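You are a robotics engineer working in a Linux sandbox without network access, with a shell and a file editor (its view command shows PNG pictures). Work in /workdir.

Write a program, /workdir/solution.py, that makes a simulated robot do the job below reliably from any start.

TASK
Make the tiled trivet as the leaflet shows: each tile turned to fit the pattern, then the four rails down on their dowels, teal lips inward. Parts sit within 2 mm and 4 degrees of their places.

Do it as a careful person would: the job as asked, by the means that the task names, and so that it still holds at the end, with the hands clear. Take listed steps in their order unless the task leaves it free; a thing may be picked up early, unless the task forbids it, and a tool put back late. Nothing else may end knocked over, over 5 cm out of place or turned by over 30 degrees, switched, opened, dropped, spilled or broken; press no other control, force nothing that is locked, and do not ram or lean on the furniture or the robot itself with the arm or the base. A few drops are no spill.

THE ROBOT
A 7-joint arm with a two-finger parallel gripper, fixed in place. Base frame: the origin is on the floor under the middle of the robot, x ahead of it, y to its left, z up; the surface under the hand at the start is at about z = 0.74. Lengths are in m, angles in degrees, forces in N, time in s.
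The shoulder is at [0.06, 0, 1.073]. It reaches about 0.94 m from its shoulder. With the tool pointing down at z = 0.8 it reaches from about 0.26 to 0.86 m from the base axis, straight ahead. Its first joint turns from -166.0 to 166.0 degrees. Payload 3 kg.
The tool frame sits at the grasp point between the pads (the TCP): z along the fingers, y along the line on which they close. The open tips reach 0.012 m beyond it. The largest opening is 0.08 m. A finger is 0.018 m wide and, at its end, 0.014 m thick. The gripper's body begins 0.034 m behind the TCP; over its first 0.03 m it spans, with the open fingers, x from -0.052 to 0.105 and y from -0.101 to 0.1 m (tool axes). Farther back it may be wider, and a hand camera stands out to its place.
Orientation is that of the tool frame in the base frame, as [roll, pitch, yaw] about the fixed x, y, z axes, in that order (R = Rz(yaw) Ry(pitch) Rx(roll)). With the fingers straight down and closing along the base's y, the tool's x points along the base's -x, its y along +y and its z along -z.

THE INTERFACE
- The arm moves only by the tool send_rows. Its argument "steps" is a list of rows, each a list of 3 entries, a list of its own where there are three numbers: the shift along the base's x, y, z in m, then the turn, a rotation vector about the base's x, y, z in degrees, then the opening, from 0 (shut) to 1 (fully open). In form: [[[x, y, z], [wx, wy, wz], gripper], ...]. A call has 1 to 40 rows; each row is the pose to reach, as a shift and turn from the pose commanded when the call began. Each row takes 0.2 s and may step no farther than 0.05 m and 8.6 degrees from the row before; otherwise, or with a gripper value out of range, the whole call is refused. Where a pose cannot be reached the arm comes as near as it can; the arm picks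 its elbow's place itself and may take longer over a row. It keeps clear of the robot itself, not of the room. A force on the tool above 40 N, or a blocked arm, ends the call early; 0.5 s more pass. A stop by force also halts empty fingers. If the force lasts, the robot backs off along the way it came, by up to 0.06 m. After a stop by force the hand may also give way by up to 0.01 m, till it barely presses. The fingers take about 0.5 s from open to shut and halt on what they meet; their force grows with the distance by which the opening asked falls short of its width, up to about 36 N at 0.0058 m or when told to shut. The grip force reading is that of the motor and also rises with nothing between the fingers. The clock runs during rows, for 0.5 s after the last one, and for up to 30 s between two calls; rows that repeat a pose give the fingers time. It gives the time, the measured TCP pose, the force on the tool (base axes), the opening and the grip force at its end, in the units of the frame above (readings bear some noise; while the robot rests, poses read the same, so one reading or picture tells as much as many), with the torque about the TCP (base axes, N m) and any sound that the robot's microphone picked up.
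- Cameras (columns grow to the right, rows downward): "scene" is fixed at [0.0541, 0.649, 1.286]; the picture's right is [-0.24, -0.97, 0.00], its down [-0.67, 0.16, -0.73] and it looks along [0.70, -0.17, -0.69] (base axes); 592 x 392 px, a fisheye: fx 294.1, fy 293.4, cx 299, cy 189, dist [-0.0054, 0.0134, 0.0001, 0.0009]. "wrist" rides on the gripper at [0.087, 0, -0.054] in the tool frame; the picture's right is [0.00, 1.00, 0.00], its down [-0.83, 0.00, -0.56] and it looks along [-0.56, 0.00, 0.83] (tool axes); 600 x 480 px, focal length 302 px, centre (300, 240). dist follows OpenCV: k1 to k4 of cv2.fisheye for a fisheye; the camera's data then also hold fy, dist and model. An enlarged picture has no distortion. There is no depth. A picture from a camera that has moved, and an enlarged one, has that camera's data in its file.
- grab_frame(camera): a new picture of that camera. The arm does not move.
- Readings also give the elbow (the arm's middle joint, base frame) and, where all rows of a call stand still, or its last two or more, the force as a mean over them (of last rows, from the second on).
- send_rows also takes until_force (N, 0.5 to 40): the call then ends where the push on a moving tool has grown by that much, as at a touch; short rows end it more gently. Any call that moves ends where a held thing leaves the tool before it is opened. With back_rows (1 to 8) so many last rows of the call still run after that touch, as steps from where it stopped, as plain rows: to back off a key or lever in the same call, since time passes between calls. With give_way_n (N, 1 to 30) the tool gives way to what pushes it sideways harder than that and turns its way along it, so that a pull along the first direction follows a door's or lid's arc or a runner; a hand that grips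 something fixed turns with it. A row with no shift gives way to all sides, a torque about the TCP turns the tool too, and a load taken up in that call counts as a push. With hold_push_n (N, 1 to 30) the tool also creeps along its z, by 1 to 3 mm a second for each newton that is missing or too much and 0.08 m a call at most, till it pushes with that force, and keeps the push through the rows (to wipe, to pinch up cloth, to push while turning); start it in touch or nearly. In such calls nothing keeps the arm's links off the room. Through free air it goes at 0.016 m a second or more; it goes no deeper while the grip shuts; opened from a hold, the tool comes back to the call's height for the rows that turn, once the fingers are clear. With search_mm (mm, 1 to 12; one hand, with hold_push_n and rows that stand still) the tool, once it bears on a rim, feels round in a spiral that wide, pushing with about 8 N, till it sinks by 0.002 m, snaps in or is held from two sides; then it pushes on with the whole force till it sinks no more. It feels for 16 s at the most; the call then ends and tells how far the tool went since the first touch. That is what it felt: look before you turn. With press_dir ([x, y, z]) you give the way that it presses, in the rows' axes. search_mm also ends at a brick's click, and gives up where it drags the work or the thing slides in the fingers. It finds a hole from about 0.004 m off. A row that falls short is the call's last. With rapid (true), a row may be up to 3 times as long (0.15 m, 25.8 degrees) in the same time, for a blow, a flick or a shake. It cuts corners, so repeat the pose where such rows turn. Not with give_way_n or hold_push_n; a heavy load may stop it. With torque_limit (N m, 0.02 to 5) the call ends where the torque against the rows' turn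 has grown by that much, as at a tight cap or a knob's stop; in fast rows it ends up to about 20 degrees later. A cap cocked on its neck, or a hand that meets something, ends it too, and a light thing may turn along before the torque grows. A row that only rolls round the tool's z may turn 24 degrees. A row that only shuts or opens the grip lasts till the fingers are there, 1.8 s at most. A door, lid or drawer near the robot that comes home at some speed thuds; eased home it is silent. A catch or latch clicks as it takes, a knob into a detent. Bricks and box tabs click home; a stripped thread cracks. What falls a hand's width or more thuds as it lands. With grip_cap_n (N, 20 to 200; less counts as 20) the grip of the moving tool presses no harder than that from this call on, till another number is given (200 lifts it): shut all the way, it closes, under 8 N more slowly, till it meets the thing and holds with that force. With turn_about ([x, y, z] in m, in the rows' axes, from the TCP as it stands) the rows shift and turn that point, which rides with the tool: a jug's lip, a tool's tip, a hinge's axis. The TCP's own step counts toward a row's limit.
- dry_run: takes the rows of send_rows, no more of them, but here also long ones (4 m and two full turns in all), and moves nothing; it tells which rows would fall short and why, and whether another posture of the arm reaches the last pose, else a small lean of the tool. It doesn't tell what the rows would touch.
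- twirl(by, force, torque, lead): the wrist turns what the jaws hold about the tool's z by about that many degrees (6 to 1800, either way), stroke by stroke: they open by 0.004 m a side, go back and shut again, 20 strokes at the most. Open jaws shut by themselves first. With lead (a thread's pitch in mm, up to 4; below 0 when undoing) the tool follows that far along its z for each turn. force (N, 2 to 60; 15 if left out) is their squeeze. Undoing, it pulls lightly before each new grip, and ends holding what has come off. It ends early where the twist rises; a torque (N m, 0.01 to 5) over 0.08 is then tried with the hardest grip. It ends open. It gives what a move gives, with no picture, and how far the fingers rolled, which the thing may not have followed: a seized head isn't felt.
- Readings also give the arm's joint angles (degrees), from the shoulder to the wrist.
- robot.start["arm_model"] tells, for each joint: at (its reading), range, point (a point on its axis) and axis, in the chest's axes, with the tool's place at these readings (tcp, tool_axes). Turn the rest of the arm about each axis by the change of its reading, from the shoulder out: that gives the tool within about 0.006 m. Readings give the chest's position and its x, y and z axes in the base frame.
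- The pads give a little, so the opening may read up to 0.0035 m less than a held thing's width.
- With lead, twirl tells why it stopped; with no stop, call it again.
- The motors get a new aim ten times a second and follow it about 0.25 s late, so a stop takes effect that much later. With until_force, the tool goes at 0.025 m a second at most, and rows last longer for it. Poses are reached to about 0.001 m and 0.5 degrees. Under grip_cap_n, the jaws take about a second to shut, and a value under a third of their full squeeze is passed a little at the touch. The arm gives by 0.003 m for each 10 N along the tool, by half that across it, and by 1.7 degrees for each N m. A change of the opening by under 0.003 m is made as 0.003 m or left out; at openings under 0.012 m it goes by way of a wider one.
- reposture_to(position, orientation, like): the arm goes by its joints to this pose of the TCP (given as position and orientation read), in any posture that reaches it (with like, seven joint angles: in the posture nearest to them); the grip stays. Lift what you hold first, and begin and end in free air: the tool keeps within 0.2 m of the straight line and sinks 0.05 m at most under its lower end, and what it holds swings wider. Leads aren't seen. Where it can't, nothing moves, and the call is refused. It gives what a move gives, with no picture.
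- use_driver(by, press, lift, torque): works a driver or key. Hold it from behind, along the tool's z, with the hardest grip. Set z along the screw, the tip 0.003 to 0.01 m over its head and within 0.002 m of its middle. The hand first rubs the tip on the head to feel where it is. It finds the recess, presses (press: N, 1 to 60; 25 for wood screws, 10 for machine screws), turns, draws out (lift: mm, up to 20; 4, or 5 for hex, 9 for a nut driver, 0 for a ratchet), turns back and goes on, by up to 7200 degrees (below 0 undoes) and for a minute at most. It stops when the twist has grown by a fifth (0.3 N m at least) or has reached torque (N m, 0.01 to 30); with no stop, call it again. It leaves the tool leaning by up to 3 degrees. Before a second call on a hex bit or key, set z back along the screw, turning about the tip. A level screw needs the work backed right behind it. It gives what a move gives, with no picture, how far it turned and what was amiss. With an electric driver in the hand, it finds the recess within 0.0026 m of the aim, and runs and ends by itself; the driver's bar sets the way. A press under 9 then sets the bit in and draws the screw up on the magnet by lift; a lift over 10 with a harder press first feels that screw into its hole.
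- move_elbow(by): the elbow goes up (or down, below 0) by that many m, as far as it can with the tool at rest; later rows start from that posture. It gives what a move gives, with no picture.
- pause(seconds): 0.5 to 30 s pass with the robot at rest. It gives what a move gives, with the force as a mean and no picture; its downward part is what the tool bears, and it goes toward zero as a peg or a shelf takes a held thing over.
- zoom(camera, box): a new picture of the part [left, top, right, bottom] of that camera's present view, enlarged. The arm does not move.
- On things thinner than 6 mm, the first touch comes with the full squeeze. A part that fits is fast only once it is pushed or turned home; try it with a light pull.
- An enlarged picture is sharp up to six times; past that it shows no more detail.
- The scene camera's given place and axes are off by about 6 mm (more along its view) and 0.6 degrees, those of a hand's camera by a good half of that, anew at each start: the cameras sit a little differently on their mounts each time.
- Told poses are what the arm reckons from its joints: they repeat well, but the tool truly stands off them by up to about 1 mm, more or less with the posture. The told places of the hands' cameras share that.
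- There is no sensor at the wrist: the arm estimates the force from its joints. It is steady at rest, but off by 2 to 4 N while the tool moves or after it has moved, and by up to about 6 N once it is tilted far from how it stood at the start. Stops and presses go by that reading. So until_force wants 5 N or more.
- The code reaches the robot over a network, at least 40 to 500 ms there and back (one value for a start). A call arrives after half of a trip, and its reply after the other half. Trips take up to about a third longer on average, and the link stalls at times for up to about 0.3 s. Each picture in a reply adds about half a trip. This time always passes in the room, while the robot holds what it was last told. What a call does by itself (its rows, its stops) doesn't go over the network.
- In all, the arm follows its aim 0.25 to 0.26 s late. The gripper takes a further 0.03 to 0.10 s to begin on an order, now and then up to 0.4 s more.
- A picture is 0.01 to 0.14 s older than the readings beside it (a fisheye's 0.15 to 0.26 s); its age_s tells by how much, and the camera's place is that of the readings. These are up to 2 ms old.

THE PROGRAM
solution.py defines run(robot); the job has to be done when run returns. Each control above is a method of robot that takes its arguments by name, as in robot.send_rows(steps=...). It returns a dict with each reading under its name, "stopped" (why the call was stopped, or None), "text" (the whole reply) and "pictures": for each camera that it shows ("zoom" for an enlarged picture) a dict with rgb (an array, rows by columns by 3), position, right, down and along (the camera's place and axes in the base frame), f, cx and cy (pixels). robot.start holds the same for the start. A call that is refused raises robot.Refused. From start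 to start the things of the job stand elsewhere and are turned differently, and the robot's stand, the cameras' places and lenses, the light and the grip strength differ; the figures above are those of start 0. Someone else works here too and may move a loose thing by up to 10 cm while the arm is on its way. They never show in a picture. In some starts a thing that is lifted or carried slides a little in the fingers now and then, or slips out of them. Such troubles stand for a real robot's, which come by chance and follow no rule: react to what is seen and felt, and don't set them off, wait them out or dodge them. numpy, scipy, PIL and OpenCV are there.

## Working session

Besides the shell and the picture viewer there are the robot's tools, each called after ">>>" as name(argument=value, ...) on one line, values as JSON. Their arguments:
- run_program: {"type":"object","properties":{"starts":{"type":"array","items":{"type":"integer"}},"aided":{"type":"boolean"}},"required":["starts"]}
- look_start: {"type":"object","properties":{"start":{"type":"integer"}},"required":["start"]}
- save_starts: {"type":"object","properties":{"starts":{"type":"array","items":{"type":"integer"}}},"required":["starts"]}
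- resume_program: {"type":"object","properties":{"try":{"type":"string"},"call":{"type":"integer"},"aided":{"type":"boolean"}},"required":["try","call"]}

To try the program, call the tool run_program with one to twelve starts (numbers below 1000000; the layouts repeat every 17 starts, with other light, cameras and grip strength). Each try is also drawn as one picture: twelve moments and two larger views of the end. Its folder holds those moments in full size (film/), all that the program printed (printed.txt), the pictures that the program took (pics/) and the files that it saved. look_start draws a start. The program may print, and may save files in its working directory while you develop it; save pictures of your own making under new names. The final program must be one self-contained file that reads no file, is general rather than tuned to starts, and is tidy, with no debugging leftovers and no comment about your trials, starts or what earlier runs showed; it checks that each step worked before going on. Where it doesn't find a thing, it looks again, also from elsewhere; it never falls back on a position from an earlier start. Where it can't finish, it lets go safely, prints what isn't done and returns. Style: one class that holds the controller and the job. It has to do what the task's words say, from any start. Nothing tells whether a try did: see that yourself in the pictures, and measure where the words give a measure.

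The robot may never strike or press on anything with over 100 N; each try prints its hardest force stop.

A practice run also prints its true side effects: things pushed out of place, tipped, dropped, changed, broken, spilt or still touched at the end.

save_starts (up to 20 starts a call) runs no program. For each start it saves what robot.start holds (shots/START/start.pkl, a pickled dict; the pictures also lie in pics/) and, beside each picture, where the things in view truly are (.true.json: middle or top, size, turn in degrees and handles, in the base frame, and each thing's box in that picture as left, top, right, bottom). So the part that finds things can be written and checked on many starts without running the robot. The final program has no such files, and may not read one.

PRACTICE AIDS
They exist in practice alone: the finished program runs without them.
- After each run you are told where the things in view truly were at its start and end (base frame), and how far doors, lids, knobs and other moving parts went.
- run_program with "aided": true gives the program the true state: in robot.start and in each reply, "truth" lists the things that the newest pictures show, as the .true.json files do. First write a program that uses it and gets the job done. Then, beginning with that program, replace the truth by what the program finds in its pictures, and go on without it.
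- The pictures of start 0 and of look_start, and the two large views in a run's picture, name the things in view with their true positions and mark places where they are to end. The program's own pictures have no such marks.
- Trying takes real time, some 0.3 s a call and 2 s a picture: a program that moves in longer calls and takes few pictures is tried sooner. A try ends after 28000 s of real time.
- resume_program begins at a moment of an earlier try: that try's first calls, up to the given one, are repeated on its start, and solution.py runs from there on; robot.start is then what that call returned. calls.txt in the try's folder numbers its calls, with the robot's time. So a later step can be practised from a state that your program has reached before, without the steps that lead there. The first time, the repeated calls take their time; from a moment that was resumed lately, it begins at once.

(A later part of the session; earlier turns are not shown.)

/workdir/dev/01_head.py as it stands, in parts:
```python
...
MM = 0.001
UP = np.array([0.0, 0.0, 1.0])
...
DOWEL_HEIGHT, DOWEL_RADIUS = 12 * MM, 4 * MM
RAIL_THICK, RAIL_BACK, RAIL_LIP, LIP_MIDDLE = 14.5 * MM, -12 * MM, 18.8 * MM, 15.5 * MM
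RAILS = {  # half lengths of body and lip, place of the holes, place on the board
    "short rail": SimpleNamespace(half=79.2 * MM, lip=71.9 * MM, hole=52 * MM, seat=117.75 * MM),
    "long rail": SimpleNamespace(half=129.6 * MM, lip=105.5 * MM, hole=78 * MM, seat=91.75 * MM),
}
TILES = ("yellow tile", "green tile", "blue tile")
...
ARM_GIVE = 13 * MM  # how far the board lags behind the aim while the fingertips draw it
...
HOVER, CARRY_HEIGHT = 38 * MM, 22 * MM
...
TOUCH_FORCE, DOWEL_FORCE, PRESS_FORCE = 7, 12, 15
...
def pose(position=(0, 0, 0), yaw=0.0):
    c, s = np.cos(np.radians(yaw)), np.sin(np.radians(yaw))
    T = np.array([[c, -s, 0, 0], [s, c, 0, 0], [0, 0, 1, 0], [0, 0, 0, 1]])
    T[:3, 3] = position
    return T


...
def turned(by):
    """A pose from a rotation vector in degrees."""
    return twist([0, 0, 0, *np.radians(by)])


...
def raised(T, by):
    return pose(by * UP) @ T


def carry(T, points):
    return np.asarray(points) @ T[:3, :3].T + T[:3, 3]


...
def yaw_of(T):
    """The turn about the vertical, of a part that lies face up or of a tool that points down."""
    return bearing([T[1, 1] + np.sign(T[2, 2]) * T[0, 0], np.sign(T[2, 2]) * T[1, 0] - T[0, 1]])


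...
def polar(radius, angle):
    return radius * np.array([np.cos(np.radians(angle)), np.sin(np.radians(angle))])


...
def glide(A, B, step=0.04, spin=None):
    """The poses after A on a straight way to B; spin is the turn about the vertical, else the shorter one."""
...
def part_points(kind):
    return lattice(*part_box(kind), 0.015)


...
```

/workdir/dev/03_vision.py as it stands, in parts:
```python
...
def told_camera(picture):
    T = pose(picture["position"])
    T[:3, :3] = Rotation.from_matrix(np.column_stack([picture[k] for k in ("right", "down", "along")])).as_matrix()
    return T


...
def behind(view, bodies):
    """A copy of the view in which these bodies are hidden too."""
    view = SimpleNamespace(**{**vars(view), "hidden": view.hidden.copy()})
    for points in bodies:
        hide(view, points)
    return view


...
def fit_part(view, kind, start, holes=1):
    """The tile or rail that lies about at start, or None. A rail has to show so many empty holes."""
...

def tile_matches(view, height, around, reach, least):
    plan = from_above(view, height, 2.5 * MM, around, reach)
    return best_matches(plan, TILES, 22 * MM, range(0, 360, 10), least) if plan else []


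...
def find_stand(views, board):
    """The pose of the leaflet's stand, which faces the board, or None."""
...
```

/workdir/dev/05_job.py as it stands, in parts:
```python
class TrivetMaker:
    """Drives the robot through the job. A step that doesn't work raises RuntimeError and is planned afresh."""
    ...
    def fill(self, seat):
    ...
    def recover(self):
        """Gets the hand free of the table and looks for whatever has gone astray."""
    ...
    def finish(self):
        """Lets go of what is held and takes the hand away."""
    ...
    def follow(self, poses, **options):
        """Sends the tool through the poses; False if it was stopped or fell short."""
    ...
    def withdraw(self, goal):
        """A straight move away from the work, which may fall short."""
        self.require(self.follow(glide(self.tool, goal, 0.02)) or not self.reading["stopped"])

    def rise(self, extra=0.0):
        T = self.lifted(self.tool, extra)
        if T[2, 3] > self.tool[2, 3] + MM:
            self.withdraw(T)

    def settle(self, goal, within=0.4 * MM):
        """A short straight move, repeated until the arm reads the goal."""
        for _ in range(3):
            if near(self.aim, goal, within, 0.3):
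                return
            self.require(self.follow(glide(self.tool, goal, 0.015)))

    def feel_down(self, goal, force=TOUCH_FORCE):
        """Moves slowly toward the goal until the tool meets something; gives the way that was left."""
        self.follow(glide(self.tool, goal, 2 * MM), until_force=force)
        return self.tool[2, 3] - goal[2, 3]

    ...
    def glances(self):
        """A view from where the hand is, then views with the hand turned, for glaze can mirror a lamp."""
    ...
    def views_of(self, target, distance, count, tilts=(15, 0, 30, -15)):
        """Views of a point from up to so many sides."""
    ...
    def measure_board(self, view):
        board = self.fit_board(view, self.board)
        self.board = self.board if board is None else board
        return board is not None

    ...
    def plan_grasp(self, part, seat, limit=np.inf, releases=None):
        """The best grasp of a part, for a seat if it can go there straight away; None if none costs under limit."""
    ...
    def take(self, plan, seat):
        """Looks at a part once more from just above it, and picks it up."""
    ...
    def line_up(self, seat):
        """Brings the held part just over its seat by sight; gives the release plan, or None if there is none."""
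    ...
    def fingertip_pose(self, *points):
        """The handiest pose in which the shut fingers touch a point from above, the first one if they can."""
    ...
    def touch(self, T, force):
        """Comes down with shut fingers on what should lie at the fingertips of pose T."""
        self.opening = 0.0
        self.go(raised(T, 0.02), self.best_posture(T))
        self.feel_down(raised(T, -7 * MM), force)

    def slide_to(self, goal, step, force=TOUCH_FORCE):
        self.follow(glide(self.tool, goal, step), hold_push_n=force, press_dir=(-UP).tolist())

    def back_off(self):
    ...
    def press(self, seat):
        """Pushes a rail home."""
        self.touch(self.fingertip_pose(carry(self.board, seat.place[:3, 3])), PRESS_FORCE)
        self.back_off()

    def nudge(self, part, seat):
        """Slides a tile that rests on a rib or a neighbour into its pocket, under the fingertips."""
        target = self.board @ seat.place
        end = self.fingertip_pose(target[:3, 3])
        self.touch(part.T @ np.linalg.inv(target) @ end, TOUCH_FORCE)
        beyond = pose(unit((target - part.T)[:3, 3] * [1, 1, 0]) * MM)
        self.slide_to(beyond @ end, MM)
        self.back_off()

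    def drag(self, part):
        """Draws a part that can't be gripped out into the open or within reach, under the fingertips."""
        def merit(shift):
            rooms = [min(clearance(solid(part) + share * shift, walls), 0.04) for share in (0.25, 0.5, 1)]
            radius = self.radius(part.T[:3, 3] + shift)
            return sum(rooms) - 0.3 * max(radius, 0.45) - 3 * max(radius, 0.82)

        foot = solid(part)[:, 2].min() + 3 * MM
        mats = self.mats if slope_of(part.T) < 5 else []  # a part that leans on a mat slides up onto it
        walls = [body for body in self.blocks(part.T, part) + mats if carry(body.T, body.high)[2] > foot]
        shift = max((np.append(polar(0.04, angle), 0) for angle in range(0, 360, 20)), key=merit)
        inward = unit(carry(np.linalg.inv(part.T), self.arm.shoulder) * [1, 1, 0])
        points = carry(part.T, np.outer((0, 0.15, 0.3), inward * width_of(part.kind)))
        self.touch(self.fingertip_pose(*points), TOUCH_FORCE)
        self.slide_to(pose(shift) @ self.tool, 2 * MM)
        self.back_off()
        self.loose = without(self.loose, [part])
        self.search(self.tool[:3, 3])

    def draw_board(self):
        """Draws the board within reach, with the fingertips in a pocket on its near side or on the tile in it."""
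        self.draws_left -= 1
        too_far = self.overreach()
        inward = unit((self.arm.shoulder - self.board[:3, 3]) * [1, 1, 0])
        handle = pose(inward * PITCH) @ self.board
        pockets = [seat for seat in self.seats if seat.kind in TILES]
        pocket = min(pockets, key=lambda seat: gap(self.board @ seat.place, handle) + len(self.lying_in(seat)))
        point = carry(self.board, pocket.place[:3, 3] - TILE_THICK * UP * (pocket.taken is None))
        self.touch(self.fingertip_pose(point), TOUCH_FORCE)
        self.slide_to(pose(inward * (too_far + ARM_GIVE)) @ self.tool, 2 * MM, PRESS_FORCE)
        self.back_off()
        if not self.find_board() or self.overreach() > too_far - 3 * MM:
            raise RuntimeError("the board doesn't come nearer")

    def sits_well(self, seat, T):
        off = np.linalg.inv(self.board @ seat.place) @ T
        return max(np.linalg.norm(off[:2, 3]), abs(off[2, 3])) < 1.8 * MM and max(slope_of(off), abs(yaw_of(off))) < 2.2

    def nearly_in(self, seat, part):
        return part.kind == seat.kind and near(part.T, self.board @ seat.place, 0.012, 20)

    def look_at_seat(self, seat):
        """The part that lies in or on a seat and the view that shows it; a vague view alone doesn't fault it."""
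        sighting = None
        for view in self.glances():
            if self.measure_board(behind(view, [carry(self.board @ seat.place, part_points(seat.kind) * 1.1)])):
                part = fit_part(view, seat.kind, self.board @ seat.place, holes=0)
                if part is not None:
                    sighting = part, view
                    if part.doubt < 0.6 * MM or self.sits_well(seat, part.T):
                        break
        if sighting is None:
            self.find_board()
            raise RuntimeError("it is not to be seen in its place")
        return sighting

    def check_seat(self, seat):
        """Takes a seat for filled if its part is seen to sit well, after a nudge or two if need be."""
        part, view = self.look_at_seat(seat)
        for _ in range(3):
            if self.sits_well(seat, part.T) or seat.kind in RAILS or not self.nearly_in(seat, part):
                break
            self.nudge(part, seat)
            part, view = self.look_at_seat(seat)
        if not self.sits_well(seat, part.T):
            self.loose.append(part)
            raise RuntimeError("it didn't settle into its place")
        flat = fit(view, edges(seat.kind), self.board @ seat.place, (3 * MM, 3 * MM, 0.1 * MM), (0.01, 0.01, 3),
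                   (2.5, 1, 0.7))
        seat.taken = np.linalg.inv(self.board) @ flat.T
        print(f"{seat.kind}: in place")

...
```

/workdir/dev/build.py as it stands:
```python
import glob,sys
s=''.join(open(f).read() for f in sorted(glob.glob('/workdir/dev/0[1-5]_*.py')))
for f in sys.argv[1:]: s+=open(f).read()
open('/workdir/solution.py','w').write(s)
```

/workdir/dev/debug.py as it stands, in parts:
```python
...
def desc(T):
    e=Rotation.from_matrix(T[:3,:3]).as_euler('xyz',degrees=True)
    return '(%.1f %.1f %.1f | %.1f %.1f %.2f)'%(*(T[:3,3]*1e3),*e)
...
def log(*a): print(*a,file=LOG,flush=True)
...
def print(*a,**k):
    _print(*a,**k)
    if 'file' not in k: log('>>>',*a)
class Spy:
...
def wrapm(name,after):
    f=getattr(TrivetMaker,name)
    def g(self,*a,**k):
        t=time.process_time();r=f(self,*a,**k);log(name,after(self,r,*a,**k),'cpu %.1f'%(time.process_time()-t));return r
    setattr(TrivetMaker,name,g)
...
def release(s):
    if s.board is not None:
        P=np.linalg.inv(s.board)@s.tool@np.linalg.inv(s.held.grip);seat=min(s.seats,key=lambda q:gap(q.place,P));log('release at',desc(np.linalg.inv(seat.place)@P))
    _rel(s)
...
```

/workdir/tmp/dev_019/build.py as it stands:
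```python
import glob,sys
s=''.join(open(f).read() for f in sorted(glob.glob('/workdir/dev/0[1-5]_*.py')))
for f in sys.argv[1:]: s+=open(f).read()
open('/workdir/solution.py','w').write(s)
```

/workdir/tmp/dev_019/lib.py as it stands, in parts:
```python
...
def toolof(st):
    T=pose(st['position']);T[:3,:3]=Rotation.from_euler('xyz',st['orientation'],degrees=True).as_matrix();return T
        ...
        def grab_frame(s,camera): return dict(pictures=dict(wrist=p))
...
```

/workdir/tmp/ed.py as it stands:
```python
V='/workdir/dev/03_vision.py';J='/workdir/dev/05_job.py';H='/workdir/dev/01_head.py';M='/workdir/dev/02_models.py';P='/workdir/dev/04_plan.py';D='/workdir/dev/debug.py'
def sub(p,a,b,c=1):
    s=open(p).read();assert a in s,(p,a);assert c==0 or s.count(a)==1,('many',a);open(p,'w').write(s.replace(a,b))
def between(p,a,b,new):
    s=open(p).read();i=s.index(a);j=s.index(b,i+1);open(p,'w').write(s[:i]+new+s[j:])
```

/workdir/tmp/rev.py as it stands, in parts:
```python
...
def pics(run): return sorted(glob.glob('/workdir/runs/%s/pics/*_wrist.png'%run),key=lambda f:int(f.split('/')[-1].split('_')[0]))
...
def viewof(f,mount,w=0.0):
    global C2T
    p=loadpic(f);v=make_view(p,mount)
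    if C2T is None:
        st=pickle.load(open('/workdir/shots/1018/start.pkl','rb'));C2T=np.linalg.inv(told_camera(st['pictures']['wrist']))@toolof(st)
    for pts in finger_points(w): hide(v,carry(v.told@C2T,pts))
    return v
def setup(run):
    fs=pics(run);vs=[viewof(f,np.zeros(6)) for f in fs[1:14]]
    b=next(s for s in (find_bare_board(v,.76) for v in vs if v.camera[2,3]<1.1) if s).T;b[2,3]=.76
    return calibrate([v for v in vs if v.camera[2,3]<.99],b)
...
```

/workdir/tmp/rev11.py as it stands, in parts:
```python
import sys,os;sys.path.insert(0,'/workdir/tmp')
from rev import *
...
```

```bash
cd /workdir && cat > tmp/e61.py <<'E'
import sys;sys.path.insert(0,'/workdir/tmp')
from ed import *
sub(J,'''    def slide_to(self, goal, step, force=TOUCH_FORCE):
        self.follow(glide(self.tool, goal, step), hold_push_n=force, press_dir=(-UP).tolist())
''','''    def slide(self, way, force=TOUCH_FORCE):
        self.follow(way, hold_push_n=force, press_dir=(-UP).tolist())
''')
sub(J,"self.slide_to(beyond @ end, MM)","self.slide(glide(self.tool, beyond @ end, MM))")
sub(J,"self.slide_to(pose(shift) @ self.tool, 2 * MM)","self.slide(glide(self.tool, pose(shift) @ self.tool, 2 * MM))")
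sub(J,"self.slide_to(pose(inward * (too_far + ARM_GIVE)) @ self.tool, 2 * MM, PRESS_FORCE)","self.slide(glide(self.tool, pose(inward * (too_far + ARM_GIVE)) @ self.tool, 2 * MM), PRESS_FORCE)")
sub(J,'''    def drag(self, part):''','''    def work_down(self, part, seat, radius):
        """Moves the high end of a rail round under the fingertips, so that it slips off what it has caught on."""
        target = self.board @ seat.place
        spot = np.array([np.copysign(RAILS[seat.kind].hole - 0.02, part.T[2, 0]), 0, 0])
        astray = carry(part.T, spot) - carry(target, spot)
        self.touch(pose(astray) @ self.fingertip_pose(carry(target, spot)), TOUCH_FORCE)
        middle = pose(-astray * [1, 1, 0]) @ self.tool
        circle = [pose((*polar(radius, yaw_of(target) - 90 + angle), 0)) @ middle for angle in range(0, 361, 20)]
        self.slide(glide(self.tool, circle[0], MM) + circle + glide(circle[-1], middle, MM))
        self.withdraw(raised(self.tool, 0.02))
        self.press(seat)

    def drag(self, part):''')
sub(J,'''        sighting = None
        for view in self.glances():
            if self.measure_board(behind(view, [carry(self.board @ seat.place, part_points(seat.kind) * 1.1)])):
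                part = fit_part(view, seat.kind, self.board @ seat.place, holes=0)
''','''        sighting = None
        for view in self.glances():
            if self.measure_board(behind(view, [carry(self.board @ seat.place, part_points(seat.kind) * 1.1)])):
                part = fit_at_seat(view, seat.kind, self.board @ seat.place)
''')
sub(V,'''def tile_matches(''','''def fit_at_seat(view, kind, place):
    """The part that lies in or on a seat, or None. A rail may have caught with one end or with both."""
    starts = [place]
    if kind in RAILS:
        pitch = np.degrees(DOWEL_HEIGHT / (RAILS[kind].half + RAILS[kind].hole))
        starts += [raised(place, 0.6 * DOWEL_HEIGHT) @ turned((0, side * pitch, 0)) for side in (-1, 1)]
        starts += [raised(place, DOWEL_HEIGHT)]
    best = None
    for start in starts:
        part = fit_part(view, kind, start, holes=0) if best is None or best.score < 0.9 else None
        if part is not None and (best is None or part.score > best.score + 0.05):
            best = part
    return best


def tile_matches(''')
sub(J,'''        """Takes a seat for filled if its part is seen to sit well, after a nudge or two if need be."""
        part, view = self.look_at_seat(seat)
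        for _ in range(3):
            if self.sits_well(seat, part.T) or seat.kind in RAILS or not self.nearly_in(seat, part):
                break
            self.nudge(part, seat)
''','''        """Takes a seat for filled if its part is seen to sit well, after some help from the fingertips if need be."""
        part, view = self.look_at_seat(seat)
        for radius in (3 * MM, 4 * MM, 5 * MM):
            if self.sits_well(seat, part.T) or not self.nearly_in(seat, part):
                break
            if seat.kind in RAILS:
                self.work_down(part, seat, radius)
            else:
                self.nudge(part, seat)
''')
E
python tmp/e61.py
cat > tmp/mkstuck.py <<'E'
# resume stub for the stuck rail of 047_start1036 (call 294)
import sys,os,subprocess,base64;sys.path.insert(0,'/workdir/tmp')
from rev import *
run='047_start1036'
mount,board=setup(run)
st=pickle.load(open('/workdir/shots/1036/start.pkl','rb'))
wide=[viewof(f,mount,.08) for f in pics(run)[1:8]];wide=[v for v in wide if v.camera[2,3]>1.25]
stand=find_stand(wide,board);print(len(wide),desc(stand))
state=dict(mount=mount,board=board,stand=stand,table=.74,opening=.04,draws_left=0,arm=read_arm(st),camera_to_tool=np.linalg.inv(told_camera(st['pictures']['wrist']))@toolof(st))
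open('/workdir/tmp/stuck.py','w').write('''

import base64
_init0=TrivetMaker.__init__
def run(robot):
    st=pickle.loads(base64.b64decode(%r))
    global read_arm
    read_arm=lambda s:st['arm']
    robot.start.setdefault('pictures',{})
    if 'wrist' not in robot.start['pictures']: robot.start['pictures']=robot.grab_frame(camera='wrist')['pictures']
    m=TrivetMaker(Spy(robot));vars(m).update(st)
    for s in m.seats: s.taken=s.place
    seat=max(m.seats[14:],key=lambda s:(m.board@s.place)[0,3]);seat.taken=None
    try:
        STUCK(m,seat)
    except Exception: log(traceback.format_exc());raise
    finally: pickle.dump(STATES,open('states.pkl','wb'))
def STUCK(m,seat):
    try: m.check_seat(seat)
    except RuntimeError as e: print(e)
    m.finish()
    for v in m.views_of(m.board[:3,3],0.36,1): pass
'''%base64.b64encode(pickle.dumps(state)))
E
python tmp/mkstuck.py && python dev/build.py dev/debug.py tmp/stuck.py
```

```text
3 (575.4 118.9 740.0) rp 0.0 0.0 yaw 45.08
```

>>> resume_program(try="047_start1036", call=294)

```text
start 1036: the program ran to its end; ended at 562 s after 15 calls; force stops 0; side effects: none; picture: runs/049_start1036/film.png
truly, at the start (base frame, m): blue tile middle [0.619, 0.149, 0.754], turned 47.0 degrees; green tile middle [0.675, 0.314, 0.754], turned 45.0 degrees; green tile middle [0.619, 0.369, 0.754], turned -138.0 degrees; blue tile middle [0.564, 0.314, 0.754], turned -136.0 degrees; green tile middle [0.81, 0.342, 0.753], turned 5.0 degrees; yellow tile middle [0.675, 0.204, 0.754], turned 43.0 degrees; yellow tile middle [0.73, 0.259, 0.754], turned 133.0 degrees; green tile middle [0.736, 0.4, 0.754], turned 135.0 degrees; blue tile middle [0.619, 0.259, 0.754], turned 138.0 degrees; green tile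 middle [0.509, 0.259, 0.754], turned 133.0 degrees; green tile middle [0.675, 0.451, 0.754], turned -100.0 degrees; blue tile middle [0.564, 0.204, 0.754], turned -133.0 degrees; long rail middle [0.311, 0.642, 0.756], turned -130.0 degrees; long rail middle [0.22, 0.72, 0.756], turned -130.0 degrees; short rail middle [0.266, 0.681, 0.756], turned -130.0 degrees; short rail middle [0.19, 0.797, 0.756], turned -110.0 degrees
truly, at the end (base frame, m): blue tile middle [0.491, 0.644, 0.765], turned -135.0 degrees; green tile middle [0.564, 0.496, 0.765], turned 45.0 degrees; green tile middle [0.454, 0.607, 0.765], turned -135.0 degrees; blue tile middle [0.528, 0.46, 0.765], turned 45.0 degrees; green tile middle [0.527, 0.607, 0.765], turned 135.0 degrees; yellow tile middle [0.527, 0.533, 0.765], turned 45.0 degrees; yellow tile middle [0.49, 0.57, 0.765], turned -135.0 degrees; green tile middle [0.454, 0.534, 0.765], turned -45.0 degrees; blue tile middle [0.418, 0.57, 0.765], turned -45.0 degrees; green tile middle [0.564, 0.57, 0.765], turned 135.0 degrees; green tile middle [0.491, 0.496, 0.765], turned -45.0 degrees; blue tile middle [0.602, 0.533, 0.765], turned 135.0 degrees; long rail middle [0.447, 0.489, 0.767], turned -45.0 degrees; long rail middle [0.572, 0.614, 0.767], turned 135.0 degrees; short rail middle [0.428, 0.633, 0.767], turned -135.0 degrees; short rail middle [0.59, 0.471, 0.767], turned 45.0 degrees
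long rail: in place
```

```bash
cd /workdir && cut -c1-260 runs/049_start1036/log.txt
```

```text
   #1 grab_frame
   boardfit score 0.00 support 0.00 n 0 doubt inf
   boardfit score 0.75 support 0.75 n 185 doubt 0.11
measure_board (True, '(508.5 551.8 760.3 | 0.0 0.0 134.87)') cpu 0.1
sits_well (np.False_, '(-0.9 -1.3 7.4 | 5.2 -3.2 0.16)') cpu 0.0
   #2 t539 send_rows n6 d[-42.8  45.2 -14.4] w[-0.2 -0.3 34.2] g0.00  -> [537.9 663.4 818.4] q[ 47  66  14  54 -16  51   6] F[0.5, 0.0, -0.3] w0.0000  
   #3 t543 send_rows n15 d[  0.1  -0.1 -26.8] w[ 0.1  0.2 -0. ] g0.00 {'until_force': 7} -> [538.2 663.3 792.3] q[ 47  70  14  52 -16  50   6] F[-0.8, 1.0, -0.5] w0.0000  
   #4 t548 send_rows n26 d[-1.4 -0.1  0.3] w[ 0.  0. -0.] g0.00 {'hold_push_n': 7, 'press_dir': [-0.0, -0.0, -1.0]} -> [538.8 664.1 787.6] q[ 47  70  14  52 -16  49   6] F[2.3, 2.3, 6.3] w0.0000  
   #5 t550 send_rows n3 d[ 0.  0. 20.] w[0. 0. 0.] g0.00  -> [537.  662.9 802.7] q[ 47  68  14  54 -16  50   6] F[-0.9, 1.2, -0.6] w0.0000  
   #6 t551 send_rows n3 d[ 40.5 -40.8   5.5] w[ 0. -0.  0.] g0.00  -> [576.9 621.8 808.2] q[ 42  65  14  59 -16  48   2] F[-0.8, 0.7, -0.7] w0.0000  
   #7 t555 send_rows n15 d[  0.3   0.1 -27. ] w[-0. -0. -0.] g0.00 {'until_force': 15} -> [578.1 622.5 787.8] q[ 42  68  14  57 -16  47   2] F[-3.8, -2.8, 7.6] w0.0000  
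   #8 t556 send_rows n3 d[ 0.  0. 38.] w[0. 0. 0.] g0.00  -> [577.9 622.8 819.5] q[ 42  64  14  59 -15  49   2] F[-0.3, -0.1, -0.9] w0.0000  
   #9 t557 send_rows n1 d[0. 0. 0.] w[0 0 0] g0.50  -> [578.  622.8 819.6] q[ 42  64  14  59 -15  49   2] F[-0.3, -0.1, -0.8] w0.0400  
press None cpu 0.1
   #10 grab_frame
   boardfit score 0.00 support 0.00 n 0 doubt inf
   boardfit score 0.84 support 0.84 n 129 doubt 0.11
measure_board (True, '(508.7 551.7 760.5 | 0.0 0.0 135.03)') cpu 0.0
sits_well (np.True_, '(-0.1 -0.5 -0.7 | 0.1 -0.2 -0.04)') cpu 0.0
sits_well (np.True_, '(-0.1 -0.5 -0.7 | 0.1 -0.2 -0.04)') cpu 0.0
>>> long rail: in place
   #11 t558 send_rows n3 d[-0.1 -0.  76. ] w[ 0.  0. -0.] g0.50  -> [577.2 622.6 895.2] q[ 41  57  15  61 -14  54   2] F[-0.8, -0.2, -0.9] w0.0400  
   #12 t560 send_rows n1 d[0. 0. 0.] w[0 0 0] g1.00  -> [577.4 622.5 895.3] q[ 41  57  15  61 -14  54   2] F[-0.7, -0.2, -1.0] w0.0800  
   #13 t562 send_rows n7 d[ -98.6 -107.6  131.3] w[-19.9  15.2  -3.3] g1.00  -> [ 479.   514.7 1026.7] q[38 34 17 76 -9 86  5] F[-1.0, 1.2, -0.9] w0.0800  
   #14 grab_frame
```

```bash
cd /workdir && cat > tmp/stuck2.py <<'E'

wrapm('work_down',lambda s,r,*a:r)
def badput(m,seat,err):
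    seat.taken=None
    part=SimpleNamespace(kind=seat.kind,T=m.board@seat.place,doubt=MM);m.loose=[part]
    plan=m.plan_grasp(part,seat)
    if plan is None: print('no grasp');seat.taken=seat.place;m.loose=[];return
    m.take(plan,seat)
    m.rise()
    plan=m.line_up(seat)
    P=m.board@seat.place
    T=P@pose((err[0]*MM,err[1]*MM,0),err[2])@np.linalg.inv(P)@plan.T
    m.settle(raised(T,RAIL_THICK+2*MM-plan.drop))
    m.feel_down(T,7)
    m.release();m.withdraw(raised(plan.T,HOVER));m.press(seat);m.check_seat(seat)
def STUCK(m,seat):
    m.check_seat(seat)
    other=next(s for s in m.seats[14:] if s is not seat)
    for s,err in ((seat,(0,2,0)),(seat,(0,.5,1.2)),(seat,(3,0,0)),(seat,(0,-3,0)),(seat,(0,1,-2)),(other,(0,.5,-1.2)),(other,(-3.5,1,0)),(other,(0,5,3)),(m.seats[12],(0,-1.5,2.5)),(m.seats[13],(3,0,0))):
        print('TEST',s.kind,err)
        try: badput(m,s,err)
        except m.troubles as e: print(e);m.recover()
        m.fill(s)
    m.finish()
    for v in m.views_of(m.board[:3,3],0.36,1): pass
E
python dev/build.py dev/debug.py tmp/stuck.py tmp/stuck2.py
```

```text
(no output)
```

>>> resume_program(try="047_start1036", call=294)

```text
start 1036: the program crashed; ended at 898 s after 170 calls; force stops 0; side effects: trivet short0 is still touched; picture: runs/050_start1036/film.png
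truly, at the start (base frame, m): blue tile middle [0.619, 0.149, 0.754], turned 47.0 degrees; green tile middle [0.675, 0.314, 0.754], turned 45.0 degrees; green tile middle [0.619, 0.369, 0.754], turned -138.0 degrees; blue tile middle [0.564, 0.314, 0.754], turned -136.0 degrees; green tile middle [0.81, 0.342, 0.753], turned 5.0 degrees; yellow tile middle [0.675, 0.204, 0.754], turned 43.0 degrees; yellow tile middle [0.73, 0.259, 0.754], turned 133.0 degrees; green tile middle [0.736, 0.4, 0.754], turned 135.0 degrees; blue tile middle [0.619, 0.259, 0.754], turned 138.0 degrees; green tile middle [0.509, 0.259, 0.754], turned 133.0 degrees; green tile middle [0.675, 0.451, 0.754], turned -100.0 degrees; blue tile middle [0.564, 0.204, 0.754], turned -133.0 degrees; long rail middle [0.311, 0.642, 0.756], turned -130.0 degrees; long rail middle [0.22, 0.72, 0.756], turned -130.0 degrees; short rail middle [0.266, 0.681, 0.756], turned -130.0 degrees; short rail middle [0.19, 0.797, 0.756], turned -110.0 degrees
truly, at the end (base frame, m): blue tile middle [0.491, 0.644, 0.765], turned -135.0 degrees; green tile middle [0.454, 0.607, 0.765], turned -135.0 degrees; green tile middle [0.527, 0.607, 0.765], turned 135.0 degrees; yellow tile middle [0.527, 0.533, 0.765], turned 45.0 degrees; yellow tile middle [0.49, 0.57, 0.765], turned -135.0 degrees; green tile middle [0.454, 0.534, 0.765], turned -45.0 degrees; blue tile middle [0.418, 0.57, 0.765], turned -45.0 degrees; green tile middle [0.564, 0.57, 0.765], turned 135.0 degrees; green tile middle [0.491, 0.497, 0.765], turned -45.0 degrees; blue tile middle [0.602, 0.533, 0.765], turned 135.0 degrees; long rail middle [0.447, 0.489, 0.767], turned -45.0 degrees; long rail middle [0.572, 0.614, 0.767], turned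 135.0 degrees; short rail middle [0.43, 0.633, 0.789], turned -135.0 degrees; short rail middle [0.59, 0.471, 0.767], turned 45.0 degrees; trivet base middle [0.509, 0.552, 0.756], turned 135.0 degrees; rail board middle [0.242, 0.701, 0.744], turned 140.0 degrees
long rail: in place
TEST long rail (0, 2, 0)
no grasp
TEST long rail (0, 0.5, 1.2)
no grasp
TEST long rail (3, 0, 0)
no grasp
TEST long rail (0, -3, 0)
no grasp
TEST long rail (0, 1, -2)
no grasp
TEST long rail (0, 0.5, -1.2)
a long rail lies too awkwardly to be gripped
long rail: in place
TEST long rail (-3.5, 1, 0)
it didn't settle into its place
long rail: in place
TEST long rail (0, 5, 3)
it didn't settle into its place
long rail: in place
TEST short rail (0, -1.5, 2.5)
it is not to be seen in its place
short rail: the part met something on the way down
short rail: the part met something on the way down
short rail: the part met something on the way down
Traceback (most recent call last):
  File "solution.py", line 1948, in run
    STUCK(m,seat)
    ~~~~~^^^^^^^^
  File "solution.py", line 1978, in STUCK
    m.fill(s)
    ~~~~~~^^^
  File "solution.py", line 934, in fill
    self.work_on(seat)
    ~~~~~~~~~~~~^^^^^^
  File "solution.py", line 962, in work_on
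    self.set_aside()
    ~~~~~~~~~~~~~~^^
  File "solution.py", line 1828, in set_aside
    T = self.free_spot()
  File "solution.py", line 1878, in g
    t=time.process_time();r=f(self,*a,**k);log(name,after(self,r,*a,**k),'cpu %.1f'%(time.process_time()-t));return r
                            ~^^^^^^^^^^^^^
  File "solution.py", line 1821, in free_spot
    and (on_mat or self.is_bare_table(carry(T, apron)))):
                   ~~~~~~~~~~~~~~~~~~^^^^^^^^^^^^^^^^^
  File "solution.py", line 1798, in is_bare_table
    wood = np.median(np.vstack([tints(view, ring) for view in self.wide_views]), axis=0)
                     ~~~~~~~~~^^^^^^^^^^^^^^^^^^^^^^^^^^^^^^^^^^^^^^^^^^^^^^^^^
ValueError: need at least one array to concatenate
```

```bash
cd /workdir && grep -vE "boardfit|measure_board|grab_frame" runs/050_start1036/log.txt | sed -n '12,400p' | sed -E 's/ q\[[^]]*\]//; s/ cpu [0-9.]+//; s/, .press_dir.*\]\}/}/' | grep -E "until_force|hold_push|>>>|sits_well|release at|work_down|take \(|best_grasp" | cut -c1-200
```

```text
sits_well (np.True_, '(-0.4 -0.1 -0.7 | 0.0 -0.2 -0.06)')
sits_well (np.True_, '(-0.4 -0.1 -0.7 | 0.0 -0.2 -0.06)')
>>> long rail: in place
>>> TEST long rail (0, 2, 0)
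>>> no grasp
>>> TEST long rail (0, 0.5, 1.2)
>>> no grasp
>>> TEST long rail (3, 0, 0)
>>> no grasp
>>> TEST long rail (0, -3, 0)
>>> no grasp
>>> TEST long rail (0, 1, -2)
>>> no grasp
>>> TEST long rail (0, 0.5, -1.2)
>>> a long rail lies too awkwardly to be gripped
sits_well (np.True_, '(-0.3 -0.1 -0.7 | 0.0 0.0 -0.10)')
sits_well (np.True_, '(-0.0 0.2 -0.2 | -0.6 0.1 0.04)')
sits_well (np.True_, '(-0.0 0.2 -0.2 | -0.6 0.1 0.04)')
>>> long rail: in place
>>> TEST long rail (-3.5, 1, 0)
   #20 t584 send_rows n7 d[ -0.1   0.1 -11.4] w[ 0.1 -0.1 -0. ] g0.48 {'until_force': 7} -> [481.7 453.9 781.5] F[-0.8, 0.2, -0.5] w0.0400  
take ('(443.7 487.1 774.2 | 0.0 0.0 -45.06)', 'grip', '(50.4 3.4 7.3 | -174.6 -44.8 -3.74)')
   #28 t593 send_rows n8 d[  0.2  -0.1 -13.8] w[-0.1  0.   0.1] g0.00 {'until_force': 7} -> [479.4 455.7 795. ] F[-1.4, 1.1, -0.9] w0.0304 stopped in row 5: the force on the tool changed by as much as
release at (-3.7 1.3 12.2 | 0.2 0.1 -0.29)
   #32 t600 send_rows n15 d[ -0.1  -0.2 -27. ] w[ 0.2  0.1 -0. ] g0.00 {'until_force': 15} -> [445.  486.9 799.7] F[-1.2, 0.0, -0.9] w0.0000 stopped in row 9: the force on the tool changed by as much 
sits_well (np.False_, '(-3.4 -0.0 12.7 | -1.1 0.1 -0.23)')
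sits_well (np.False_, '(-3.4 -0.0 12.7 | -1.1 0.1 -0.23)')
>>> it didn't settle into its place
best_grasp ('long rail', '(441.3 489.3 787.4 | -1.1 0.1 -45.29)', 'grip', '(0.0 3.4 7.3 | y180 s0)', 'cost 0.4 q [ 52.  37.   0. 109.  -0.  35. -83.]')
   #39 t610 send_rows n7 d[ -0.1  -0.1 -11.8] w[ 0.1 -0.  -0.2] g0.48 {'until_force': 7} -> [443.9 491.7 794.8] F[-1.0, 0.5, -0.7] w0.0400  
take ('(441.3 489.2 787.2 | 0.0 0.0 -45.30)', 'grip', '(0.1 3.6 7.5 | 179.9 -0.1 0.30)')
   #50 t620 send_rows n5 d[-0.   0.1 -6.4] w[0.1 0.2 0. ] g0.00 {'until_force': 7} -> [445.9 488.6 791.5] F[-0.2, 1.5, -0.8] w0.0300  
   #51 t622 send_rows n5 d[ 0.1  0.4 -7.2] w[ 0.   0.1 -0.1] g0.00 {'until_force': 12} -> [445.8 489.  784.8] F[1.0, 0.8, -1.4] w0.0300  
release at (0.0 -0.1 2.8 | 0.1 -0.0 0.08)
   #55 t629 send_rows n15 d[  0.1  -0.2 -26.9] w[ 0.  -0.1 -0. ] g0.00 {'until_force': 15} -> [444.2 487.8 786.5] F[-0.7, -0.6, -0.2] w0.0000 stopped in row 15: the force on the tool changed by as muc
sits_well (np.True_, '(-0.1 0.0 -0.3 | 0.3 0.1 0.17)')
sits_well (np.True_, '(-0.1 0.0 -0.3 | 0.3 0.1 0.17)')
>>> long rail: in place
>>> TEST long rail (0, 5, 3)
   #62 t641 send_rows n7 d[ -0.   -0.1 -12. ] w[0.1 0.1 0. ] g0.48 {'until_force': 7} -> [445.8 489.5 782.4] F[-0.1, 0.9, -0.7] w0.0400  
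take ('(443.4 487.0 774.4 | 0.0 0.0 -44.87)', 'grip', '(0.2 3.3 7.1 | -176.0 -0.4 -0.03)')
   #72 t652 send_rows n8 d[  0.   -0.1 -13.9] w[-0.   0.2  0.1] g0.00 {'until_force': 7} -> [449.1 492.3 793.9] F[-1.2, 0.1, -0.1] w0.0301 stopped in row 5: the force on the tool changed by as much as
release at (0.0 5.1 12.4 | 0.1 0.1 2.83)
   #76 t658 send_rows n15 d[  0.   -0.  -27.1] w[ 0.  -0.1  0. ] g0.00 {'until_force': 15} -> [443.4 487.7 796.2] F[-1.3, -0.2, 2.2] w0.0000 stopped in row 11: the force on the tool changed by as much
sits_well (np.False_, '(1.1 2.5 13.0 | 1.9 -4.8 1.97)')
sits_well (np.False_, '(1.1 2.5 13.0 | 1.9 -4.8 1.97)')
>>> it didn't settle into its place
best_grasp ('long rail', '(446.1 487.9 787.4 | 1.9 -4.8 -43.16)', 'grip', '(0.0 3.4 7.3 | y180 s0)', 'cost 0.4 q [ 61.  37.  -8. 110.  -0.  31. -83.]')
   #83 t669 send_rows n7 d[  0.6  -0.4 -11.9] w[ 0.  0. -0.] g0.48 {'until_force': 7} -> [447.2 493.1 791.2] F[-1.3, 0.9, -0.8] w0.0400  
take ('(445.5 489.9 783.4 | 0.1 -2.8 -42.64)', 'grip', '(-0.5 3.5 7.8 | -179.9 -0.1 0.14)')
   #90 t676 send_rows n5 d[-0.2 -0.1 -6.3] w[0.2 0.  0. ] g0.00 {'until_force': 7} -> [445.9 489.2 791.8] F[-0.2, 0.5, -1.3] w0.0300  
   #91 t678 send_rows n5 d[-0.1  0.4 -7.3] w[-0.   0.2  0. ] g0.00 {'until_force': 12} -> [445.5 489.5 785.2] F[-0.7, 0.3, -0.8] w0.0300  
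release at (0.2 -0.0 2.9 | 0.2 -0.2 -0.03)
   #95 t685 send_rows n15 d[  0.1  -0.2 -26.8] w[ 0.1 -0.1  0. ] g0.00 {'until_force': 15} -> [443.9 487.1 786.6] F[-0.5, 0.5, -0.5] w0.0000 stopped in row 15: the force on the tool changed by as much
sits_well (np.True_, '(-0.1 0.2 -0.2 | -0.6 0.1 0.12)')
sits_well (np.True_, '(-0.1 0.2 -0.2 | -0.6 0.1 0.12)')
>>> long rail: in place
>>> TEST short rail (0, -1.5, 2.5)
   #102 t699 send_rows n7 d[  0.1  -0.2 -12. ] w[0. 0. 0.] g0.48 {'until_force': 7} -> [428.2 633.6 781.9] F[-0.4, 0.4, -1.3] w0.0400  
take ('(425.6 635.5 774.5 | 0.0 0.0 -134.79)', 'grip', '(-0.3 3.1 7.2 | 175.9 0.0 179.99)')
   #110 t708 send_rows n8 d[  0.   -0.3 -13.8] w[-0.2 -0.   0.1] g0.00 {'until_force': 7} -> [427.  634.8 795.7] F[0.4, 0.7, 0.2] w0.0298 stopped in row 4: the force on the tool changed by as much as 
release at (-0.7 -2.1 13.9 | -0.3 0.1 2.25)
   #116 t717 send_rows n15 d[ -0.1   0.  -27.2] w[ 0.  -0.1 -0.1] g0.00 {'until_force': 15} -> [426.6 634.5 800.4] F[0.1, 0.8, 0.8] w0.0000 stopped in row 9: the force on the tool changed by as much a
>>> it is not to be seen in its place
best_grasp ('short rail', '(416.5 638.7 786.5 | 39.6 -0.7 -133.85)', 'grip', '(0.0 3.4 7.3 | y180 s0)', 'cost 0.5 q [ 74.  69.  -8.  52. -29.  79.  34.]')
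   #143 t866 send_rows n8 d[ 5.8 -5.6 -9. ] w[-0.1 -0.   0.1] g0.48 {'until_force': 7} -> [398.8 626.2 790. ] F[1.3, 0.9, -1.5] w0.0390  
take ('(417.8 642.5 782.2 | 41.0 -0.2 -133.97)', 'grip', '(24.9 3.1 7.3 | 179.8 0.2 0.27)')
   #150 t876 send_rows n5 d[-0.1 -0.3 -6.3] w[ 0. -0. -0.] g0.00 {'until_force': 7} -> [411.3 616.6 797.5] F[-1.8, -0.3, 1.3] w0.0298 stopped in row 5: the force on the tool changed by as much as was 
   #151 t878 send_rows n8 d[ -0.2  -1.2 -12.6] w[ 0.   0.  -0.1] g0.00 {'until_force': 12} -> [411.7 617.1 797.3] F[-1.4, 0.2, 0.6] w0.0298 stopped in row 6: the force on the tool changed by as much a
>>> short rail: the part met something on the way down
   #158 t885 send_rows n5 d[ 0.2  0.2 -6.6] w[-0.1  0.1  0. ] g0.00 {'until_force': 7} -> [411.4 615.5 797. ] F[-0.4, -0.4, -0.2] w0.0298 stopped in row 4: the force on the tool changed by as much as 
   #159 t886 send_rows n8 d[ -0.   -0.2 -12.3] w[ 0.  -0.   0.1] g0.00 {'until_force': 12} -> [411.3 615.9 796. ] F[-0.4, 0.2, 0.0] w0.0298 stopped in row 6: the force on the tool changed by as much a
>>> short rail: the part met something on the way down
   #167 t895 send_rows n4 d[-0.  -0.2 -6.2] w[-0.1  0.1 -0. ] g0.00 {'until_force': 7} -> [412.2 615.8 796.6] F[-0.8, -0.5, -0.4] w0.0298 stopped in row 4: the force on the tool changed by as much as 
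   #168 t897 send_rows n8 d[ -0.3  -0.7 -12.8] w[-0.2  0.2 -0. ] g0.00 {'until_force': 12} -> [412.5 616.2 796.5] F[0.0, -0.6, 0.4] w0.0298 stopped in row 5: the force on the tool changed by as much a
>>> short rail: the part met something on the way down
```

```bash
cd /workdir && cat > tmp/stuck2.py <<'E'

wrapm('work_down',lambda s,r,*a:r)
TrivetMaker.is_bare_table=lambda s,p:True
def badput(m,seat,side,yaw,press):
    seat.taken=None
    part=SimpleNamespace(kind=seat.kind,T=m.board@seat.place,doubt=MM);m.loose=[part]
    seated=m.seated
    m.seated=lambda:[SimpleNamespace(kind=p.kind,T=raised(p.T,-3*MM*(p.kind in TILES)),doubt=0) for p in seated()]
    try:
        plan=m.plan_grasp(part,seat)
        if plan is None: print('no grasp');seat.taken=seat.place;m.loose=[];return
        vars(m).pop('seated');sd=TrivetMaker.seated
        TrivetMaker.seated=lambda s:[SimpleNamespace(kind=p.kind,T=raised(p.T,-3*MM*(p.kind in TILES)),doubt=0) for p in sd(s)]
        try: m.take(plan,seat)
        finally: TrivetMaker.seated=sd
    finally: vars(m).pop('seated',None)
    m.rise()
    plan=m.line_up(seat)
    if plan is None: print('no release');return
    P=m.board@seat.place@pose((side*78*MM,0,0))
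    T=P@pose(yaw=yaw)@np.linalg.inv(P)@plan.T
    m.settle(raised(T,RAIL_THICK+2*MM-plan.drop))
    m.feel_down(raised(T,7*MM),7);m.feel_down(T,12)
    m.release();m.withdraw(raised(plan.T,HOVER))
    if press: m.press(seat)
    m.check_seat(seat)
def STUCK(m,seat):
    m.check_seat(seat)
    other=next(s for s in m.seats[14:] if s is not seat)
    for s,*err in ((other,-1,.5,1),(other,1,.8,1),(other,-1,-1.0,1),(other,1,-.7,0),(seat,-1,.5,1),(seat,1,.8,1),(seat,-1,-1.,1),(seat,1,-.7,0)):
        print('TEST',s is seat,err)
        try: badput(m,s,*err)
        except m.troubles as e: print(e);m.recover()
        m.fill(s)
    m.finish()
    for v in m.views_of(m.board[:3,3],0.36,1): pass
E
python dev/build.py dev/debug.py tmp/stuck.py tmp/stuck2.py
```

```text
(no output)
```

>>> resume_program(try="047_start1036", call=294)

```text
start 1036: the program crashed; ended at 2987 s after 361 calls; force stops 0; side effects: none; picture: runs/051_start1036/film.png
truly, at the start (base frame, m): blue tile middle [0.619, 0.149, 0.754], turned 47.0 degrees; green tile middle [0.675, 0.314, 0.754], turned 45.0 degrees; green tile middle [0.619, 0.369, 0.754], turned -138.0 degrees; blue tile middle [0.564, 0.314, 0.754], turned -136.0 degrees; green tile middle [0.81, 0.342, 0.753], turned 5.0 degrees; yellow tile middle [0.675, 0.204, 0.754], turned 43.0 degrees; yellow tile middle [0.73, 0.259, 0.754], turned 133.0 degrees; green tile middle [0.736, 0.4, 0.754], turned 135.0 degrees; blue tile middle [0.619, 0.259, 0.754], turned 138.0 degrees; green tile middle [0.509, 0.259, 0.754], turned 133.0 degrees; green tile middle [0.675, 0.451, 0.754], turned -100.0 degrees; blue tile middle [0.564, 0.204, 0.754], turned -133.0 degrees; long rail middle [0.311, 0.642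, 0.756], turned -130.0 degrees; long rail middle [0.22, 0.72, 0.756], turned -130.0 degrees; short rail middle [0.266, 0.681, 0.756], turned -130.0 degrees; short rail middle [0.19, 0.797, 0.756], turned -110.0 degrees
truly, at the end (base frame, m): blue tile middle [0.491, 0.644, 0.765], turned -135.0 degrees; green tile middle [0.564, 0.496, 0.765], turned 45.0 degrees; green tile middle [0.454, 0.607, 0.765], turned -135.0 degrees; blue tile middle [0.528, 0.46, 0.765], turned 45.0 degrees; green tile middle [0.527, 0.607, 0.765], turned 135.0 degrees; yellow tile middle [0.527, 0.533, 0.765], turned 45.0 degrees; yellow tile middle [0.49, 0.57, 0.765], turned -135.0 degrees; green tile middle [0.453, 0.533, 0.765], turned -45.0 degrees; blue tile middle [0.418, 0.57, 0.765], turned -45.0 degrees; green tile middle [0.564, 0.57, 0.765], turned 135.0 degrees; green tile middle [0.49, 0.497, 0.765], turned -45.0 degrees; blue tile middle [0.602, 0.533, 0.765], turned 135.0 degrees; long rail middle [0.417, 0.46, 0.747], turned -48.0 degrees; long rail middle [0.572, 0.614, 0.767], turned 135.0 degrees; short rail middle [0.428, 0.633, 0.767], turned -135.0 degrees; short rail middle [0.59, 0.471, 0.767], turned 45.0 degrees
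long rail: in place
TEST False [-1, 0.5, 1]
long rail: in place
TEST False [1, 0.8, 1]
long rail: in place
TEST False [-1, -1.0, 1]
it is not to be seen in its place
long rail: a short rail is no longer where it was
long rail: a short rail is no longer where it was
long rail: none is to be seen
long rail: a long rail is no longer where it was
long rail: none is to be seen
long rail: none is to be seen
long rail: none is to be seen
long rail: none is to be seen
long rail: none is to be seen
long rail: none is to be seen
long rail: none is to be seen
long rail: none is to be seen
long rail: none is to be seen
long rail: none is to be seen
long rail: none is to be seen
Traceback (most recent call last):
  File "solution.py", line 1948, in run
    STUCK(m,seat)
    ~~~~~^^^^^^^^
  File "solution.py", line 1989, in STUCK
    m.fill(s)
    ~~~~~~^^^
  File "solution.py", line 940, in fill
    raise RuntimeError(f"a {seat.kind} could not be put in its place")
RuntimeError: a long rail could not be put in its place
```

```bash
cd /workdir && grep -vE "boardfit|measure_board|grab_frame" runs/051_start1036/log.txt | sed -n '12,600p' | sed -E 's/ q\[[^]]*\]//; s/ cpu [0-9.]+//; s/, .press_dir.*\]\}/}/; s/send_rows n[0-9]+ d.*(\{)/\1/' | grep -E "until_force.: (12|15)|hold_push|>>>|sits_well|release at|work_down|best_grasp" | uniq | cut -c1-130
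```

```text
sits_well (np.True_, '(-0.4 -0.1 -0.6 | 0.0 -0.2 -0.06)')
>>> long rail: in place
>>> TEST False [-1, 0.5, 1]
   #24 t579 {'until_force': 12} -> [445.2 490.1 790.5] F[-0.8, -0.8, 1.0] w0.0300 stopped in row 6: the force on the tool changed 
release at (-1.1 0.6 7.8 | 0.5 -0.1 0.59)
   #28 t587 {'until_force': 15} -> [443.5 486.8 786.6] F[0.9, 0.5, 0.0] w0.0000 stopped in row 15: the force on the tool changed b
sits_well (np.True_, '(-0.4 0.1 -0.4 | -0.2 0.1 -0.01)')
>>> long rail: in place
>>> TEST False [1, 0.8, 1]
   #46 t611 {'until_force': 12} -> [445.7 488.2 790. ] F[-0.5, -0.8, 0.5] w0.0300 stopped in row 6: the force on the tool changed 
release at (0.6 -0.9 7.3 | 0.1 0.1 0.97)
   #50 t617 {'until_force': 15} -> [443.9 486.8 795.3] F[-0.8, -0.6, -0.6] w0.0000 stopped in row 11: the force on the tool change
sits_well (np.False_, '(1.2 -1.1 8.0 | -0.4 3.8 0.93)')
   #56 t630 {'hold_push_n': 7} -> [403.4 529.4 786.6] F[0.1, -1.7, 7.0] w0.0000  
   #59 t636 {'until_force': 15} -> [443.3 487.2 786.5] F[-1.5, -0.1, 0.9] w0.0000 stopped in row 15: the force on the tool changed
work_down None
sits_well (np.True_, '(-0.4 0.3 -0.4 | 0.0 0.1 0.09)')
>>> long rail: in place
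>>> TEST False [-1, -1.0, 1]
   #78 t661 {'until_force': 12} -> [444.6 488.4 795.4] F[-1.1, 0.5, 0.1] w0.0300 stopped in row 5: the force on the tool changed b
release at (0.1 -1.0 13.0 | -0.0 0.0 -1.14)
   #82 t668 {'until_force': 15} -> [443.5 486.3 780.1] F[0.0, 1.0, -0.4] w0.0000  
>>> it is not to be seen in its place
best_grasp ('short rail', '(422.2 613.8 824.2 | -39.5 -3.3 -134.31)', 'grip', '(0.0 3.4 7.3 | y180 s0)', 'cost 0.7 q [ 51.  49.  -
>>> long rail: a short rail is no longer where it was
best_grasp ('short rail', '(579.8 475.8 788.1 | 0.0 0.0 43.22)', 'grip', '(0.0 3.4 7.3 | y-0 s0)', 'cost 0.2 q [43. 48. -0. 88. -0
>>> long rail: a short rail is no longer where it was
>>> long rail: none is to be seen
best_grasp None
>>> long rail: a long rail is no longer where it was
>>> long rail: none is to be seen
```

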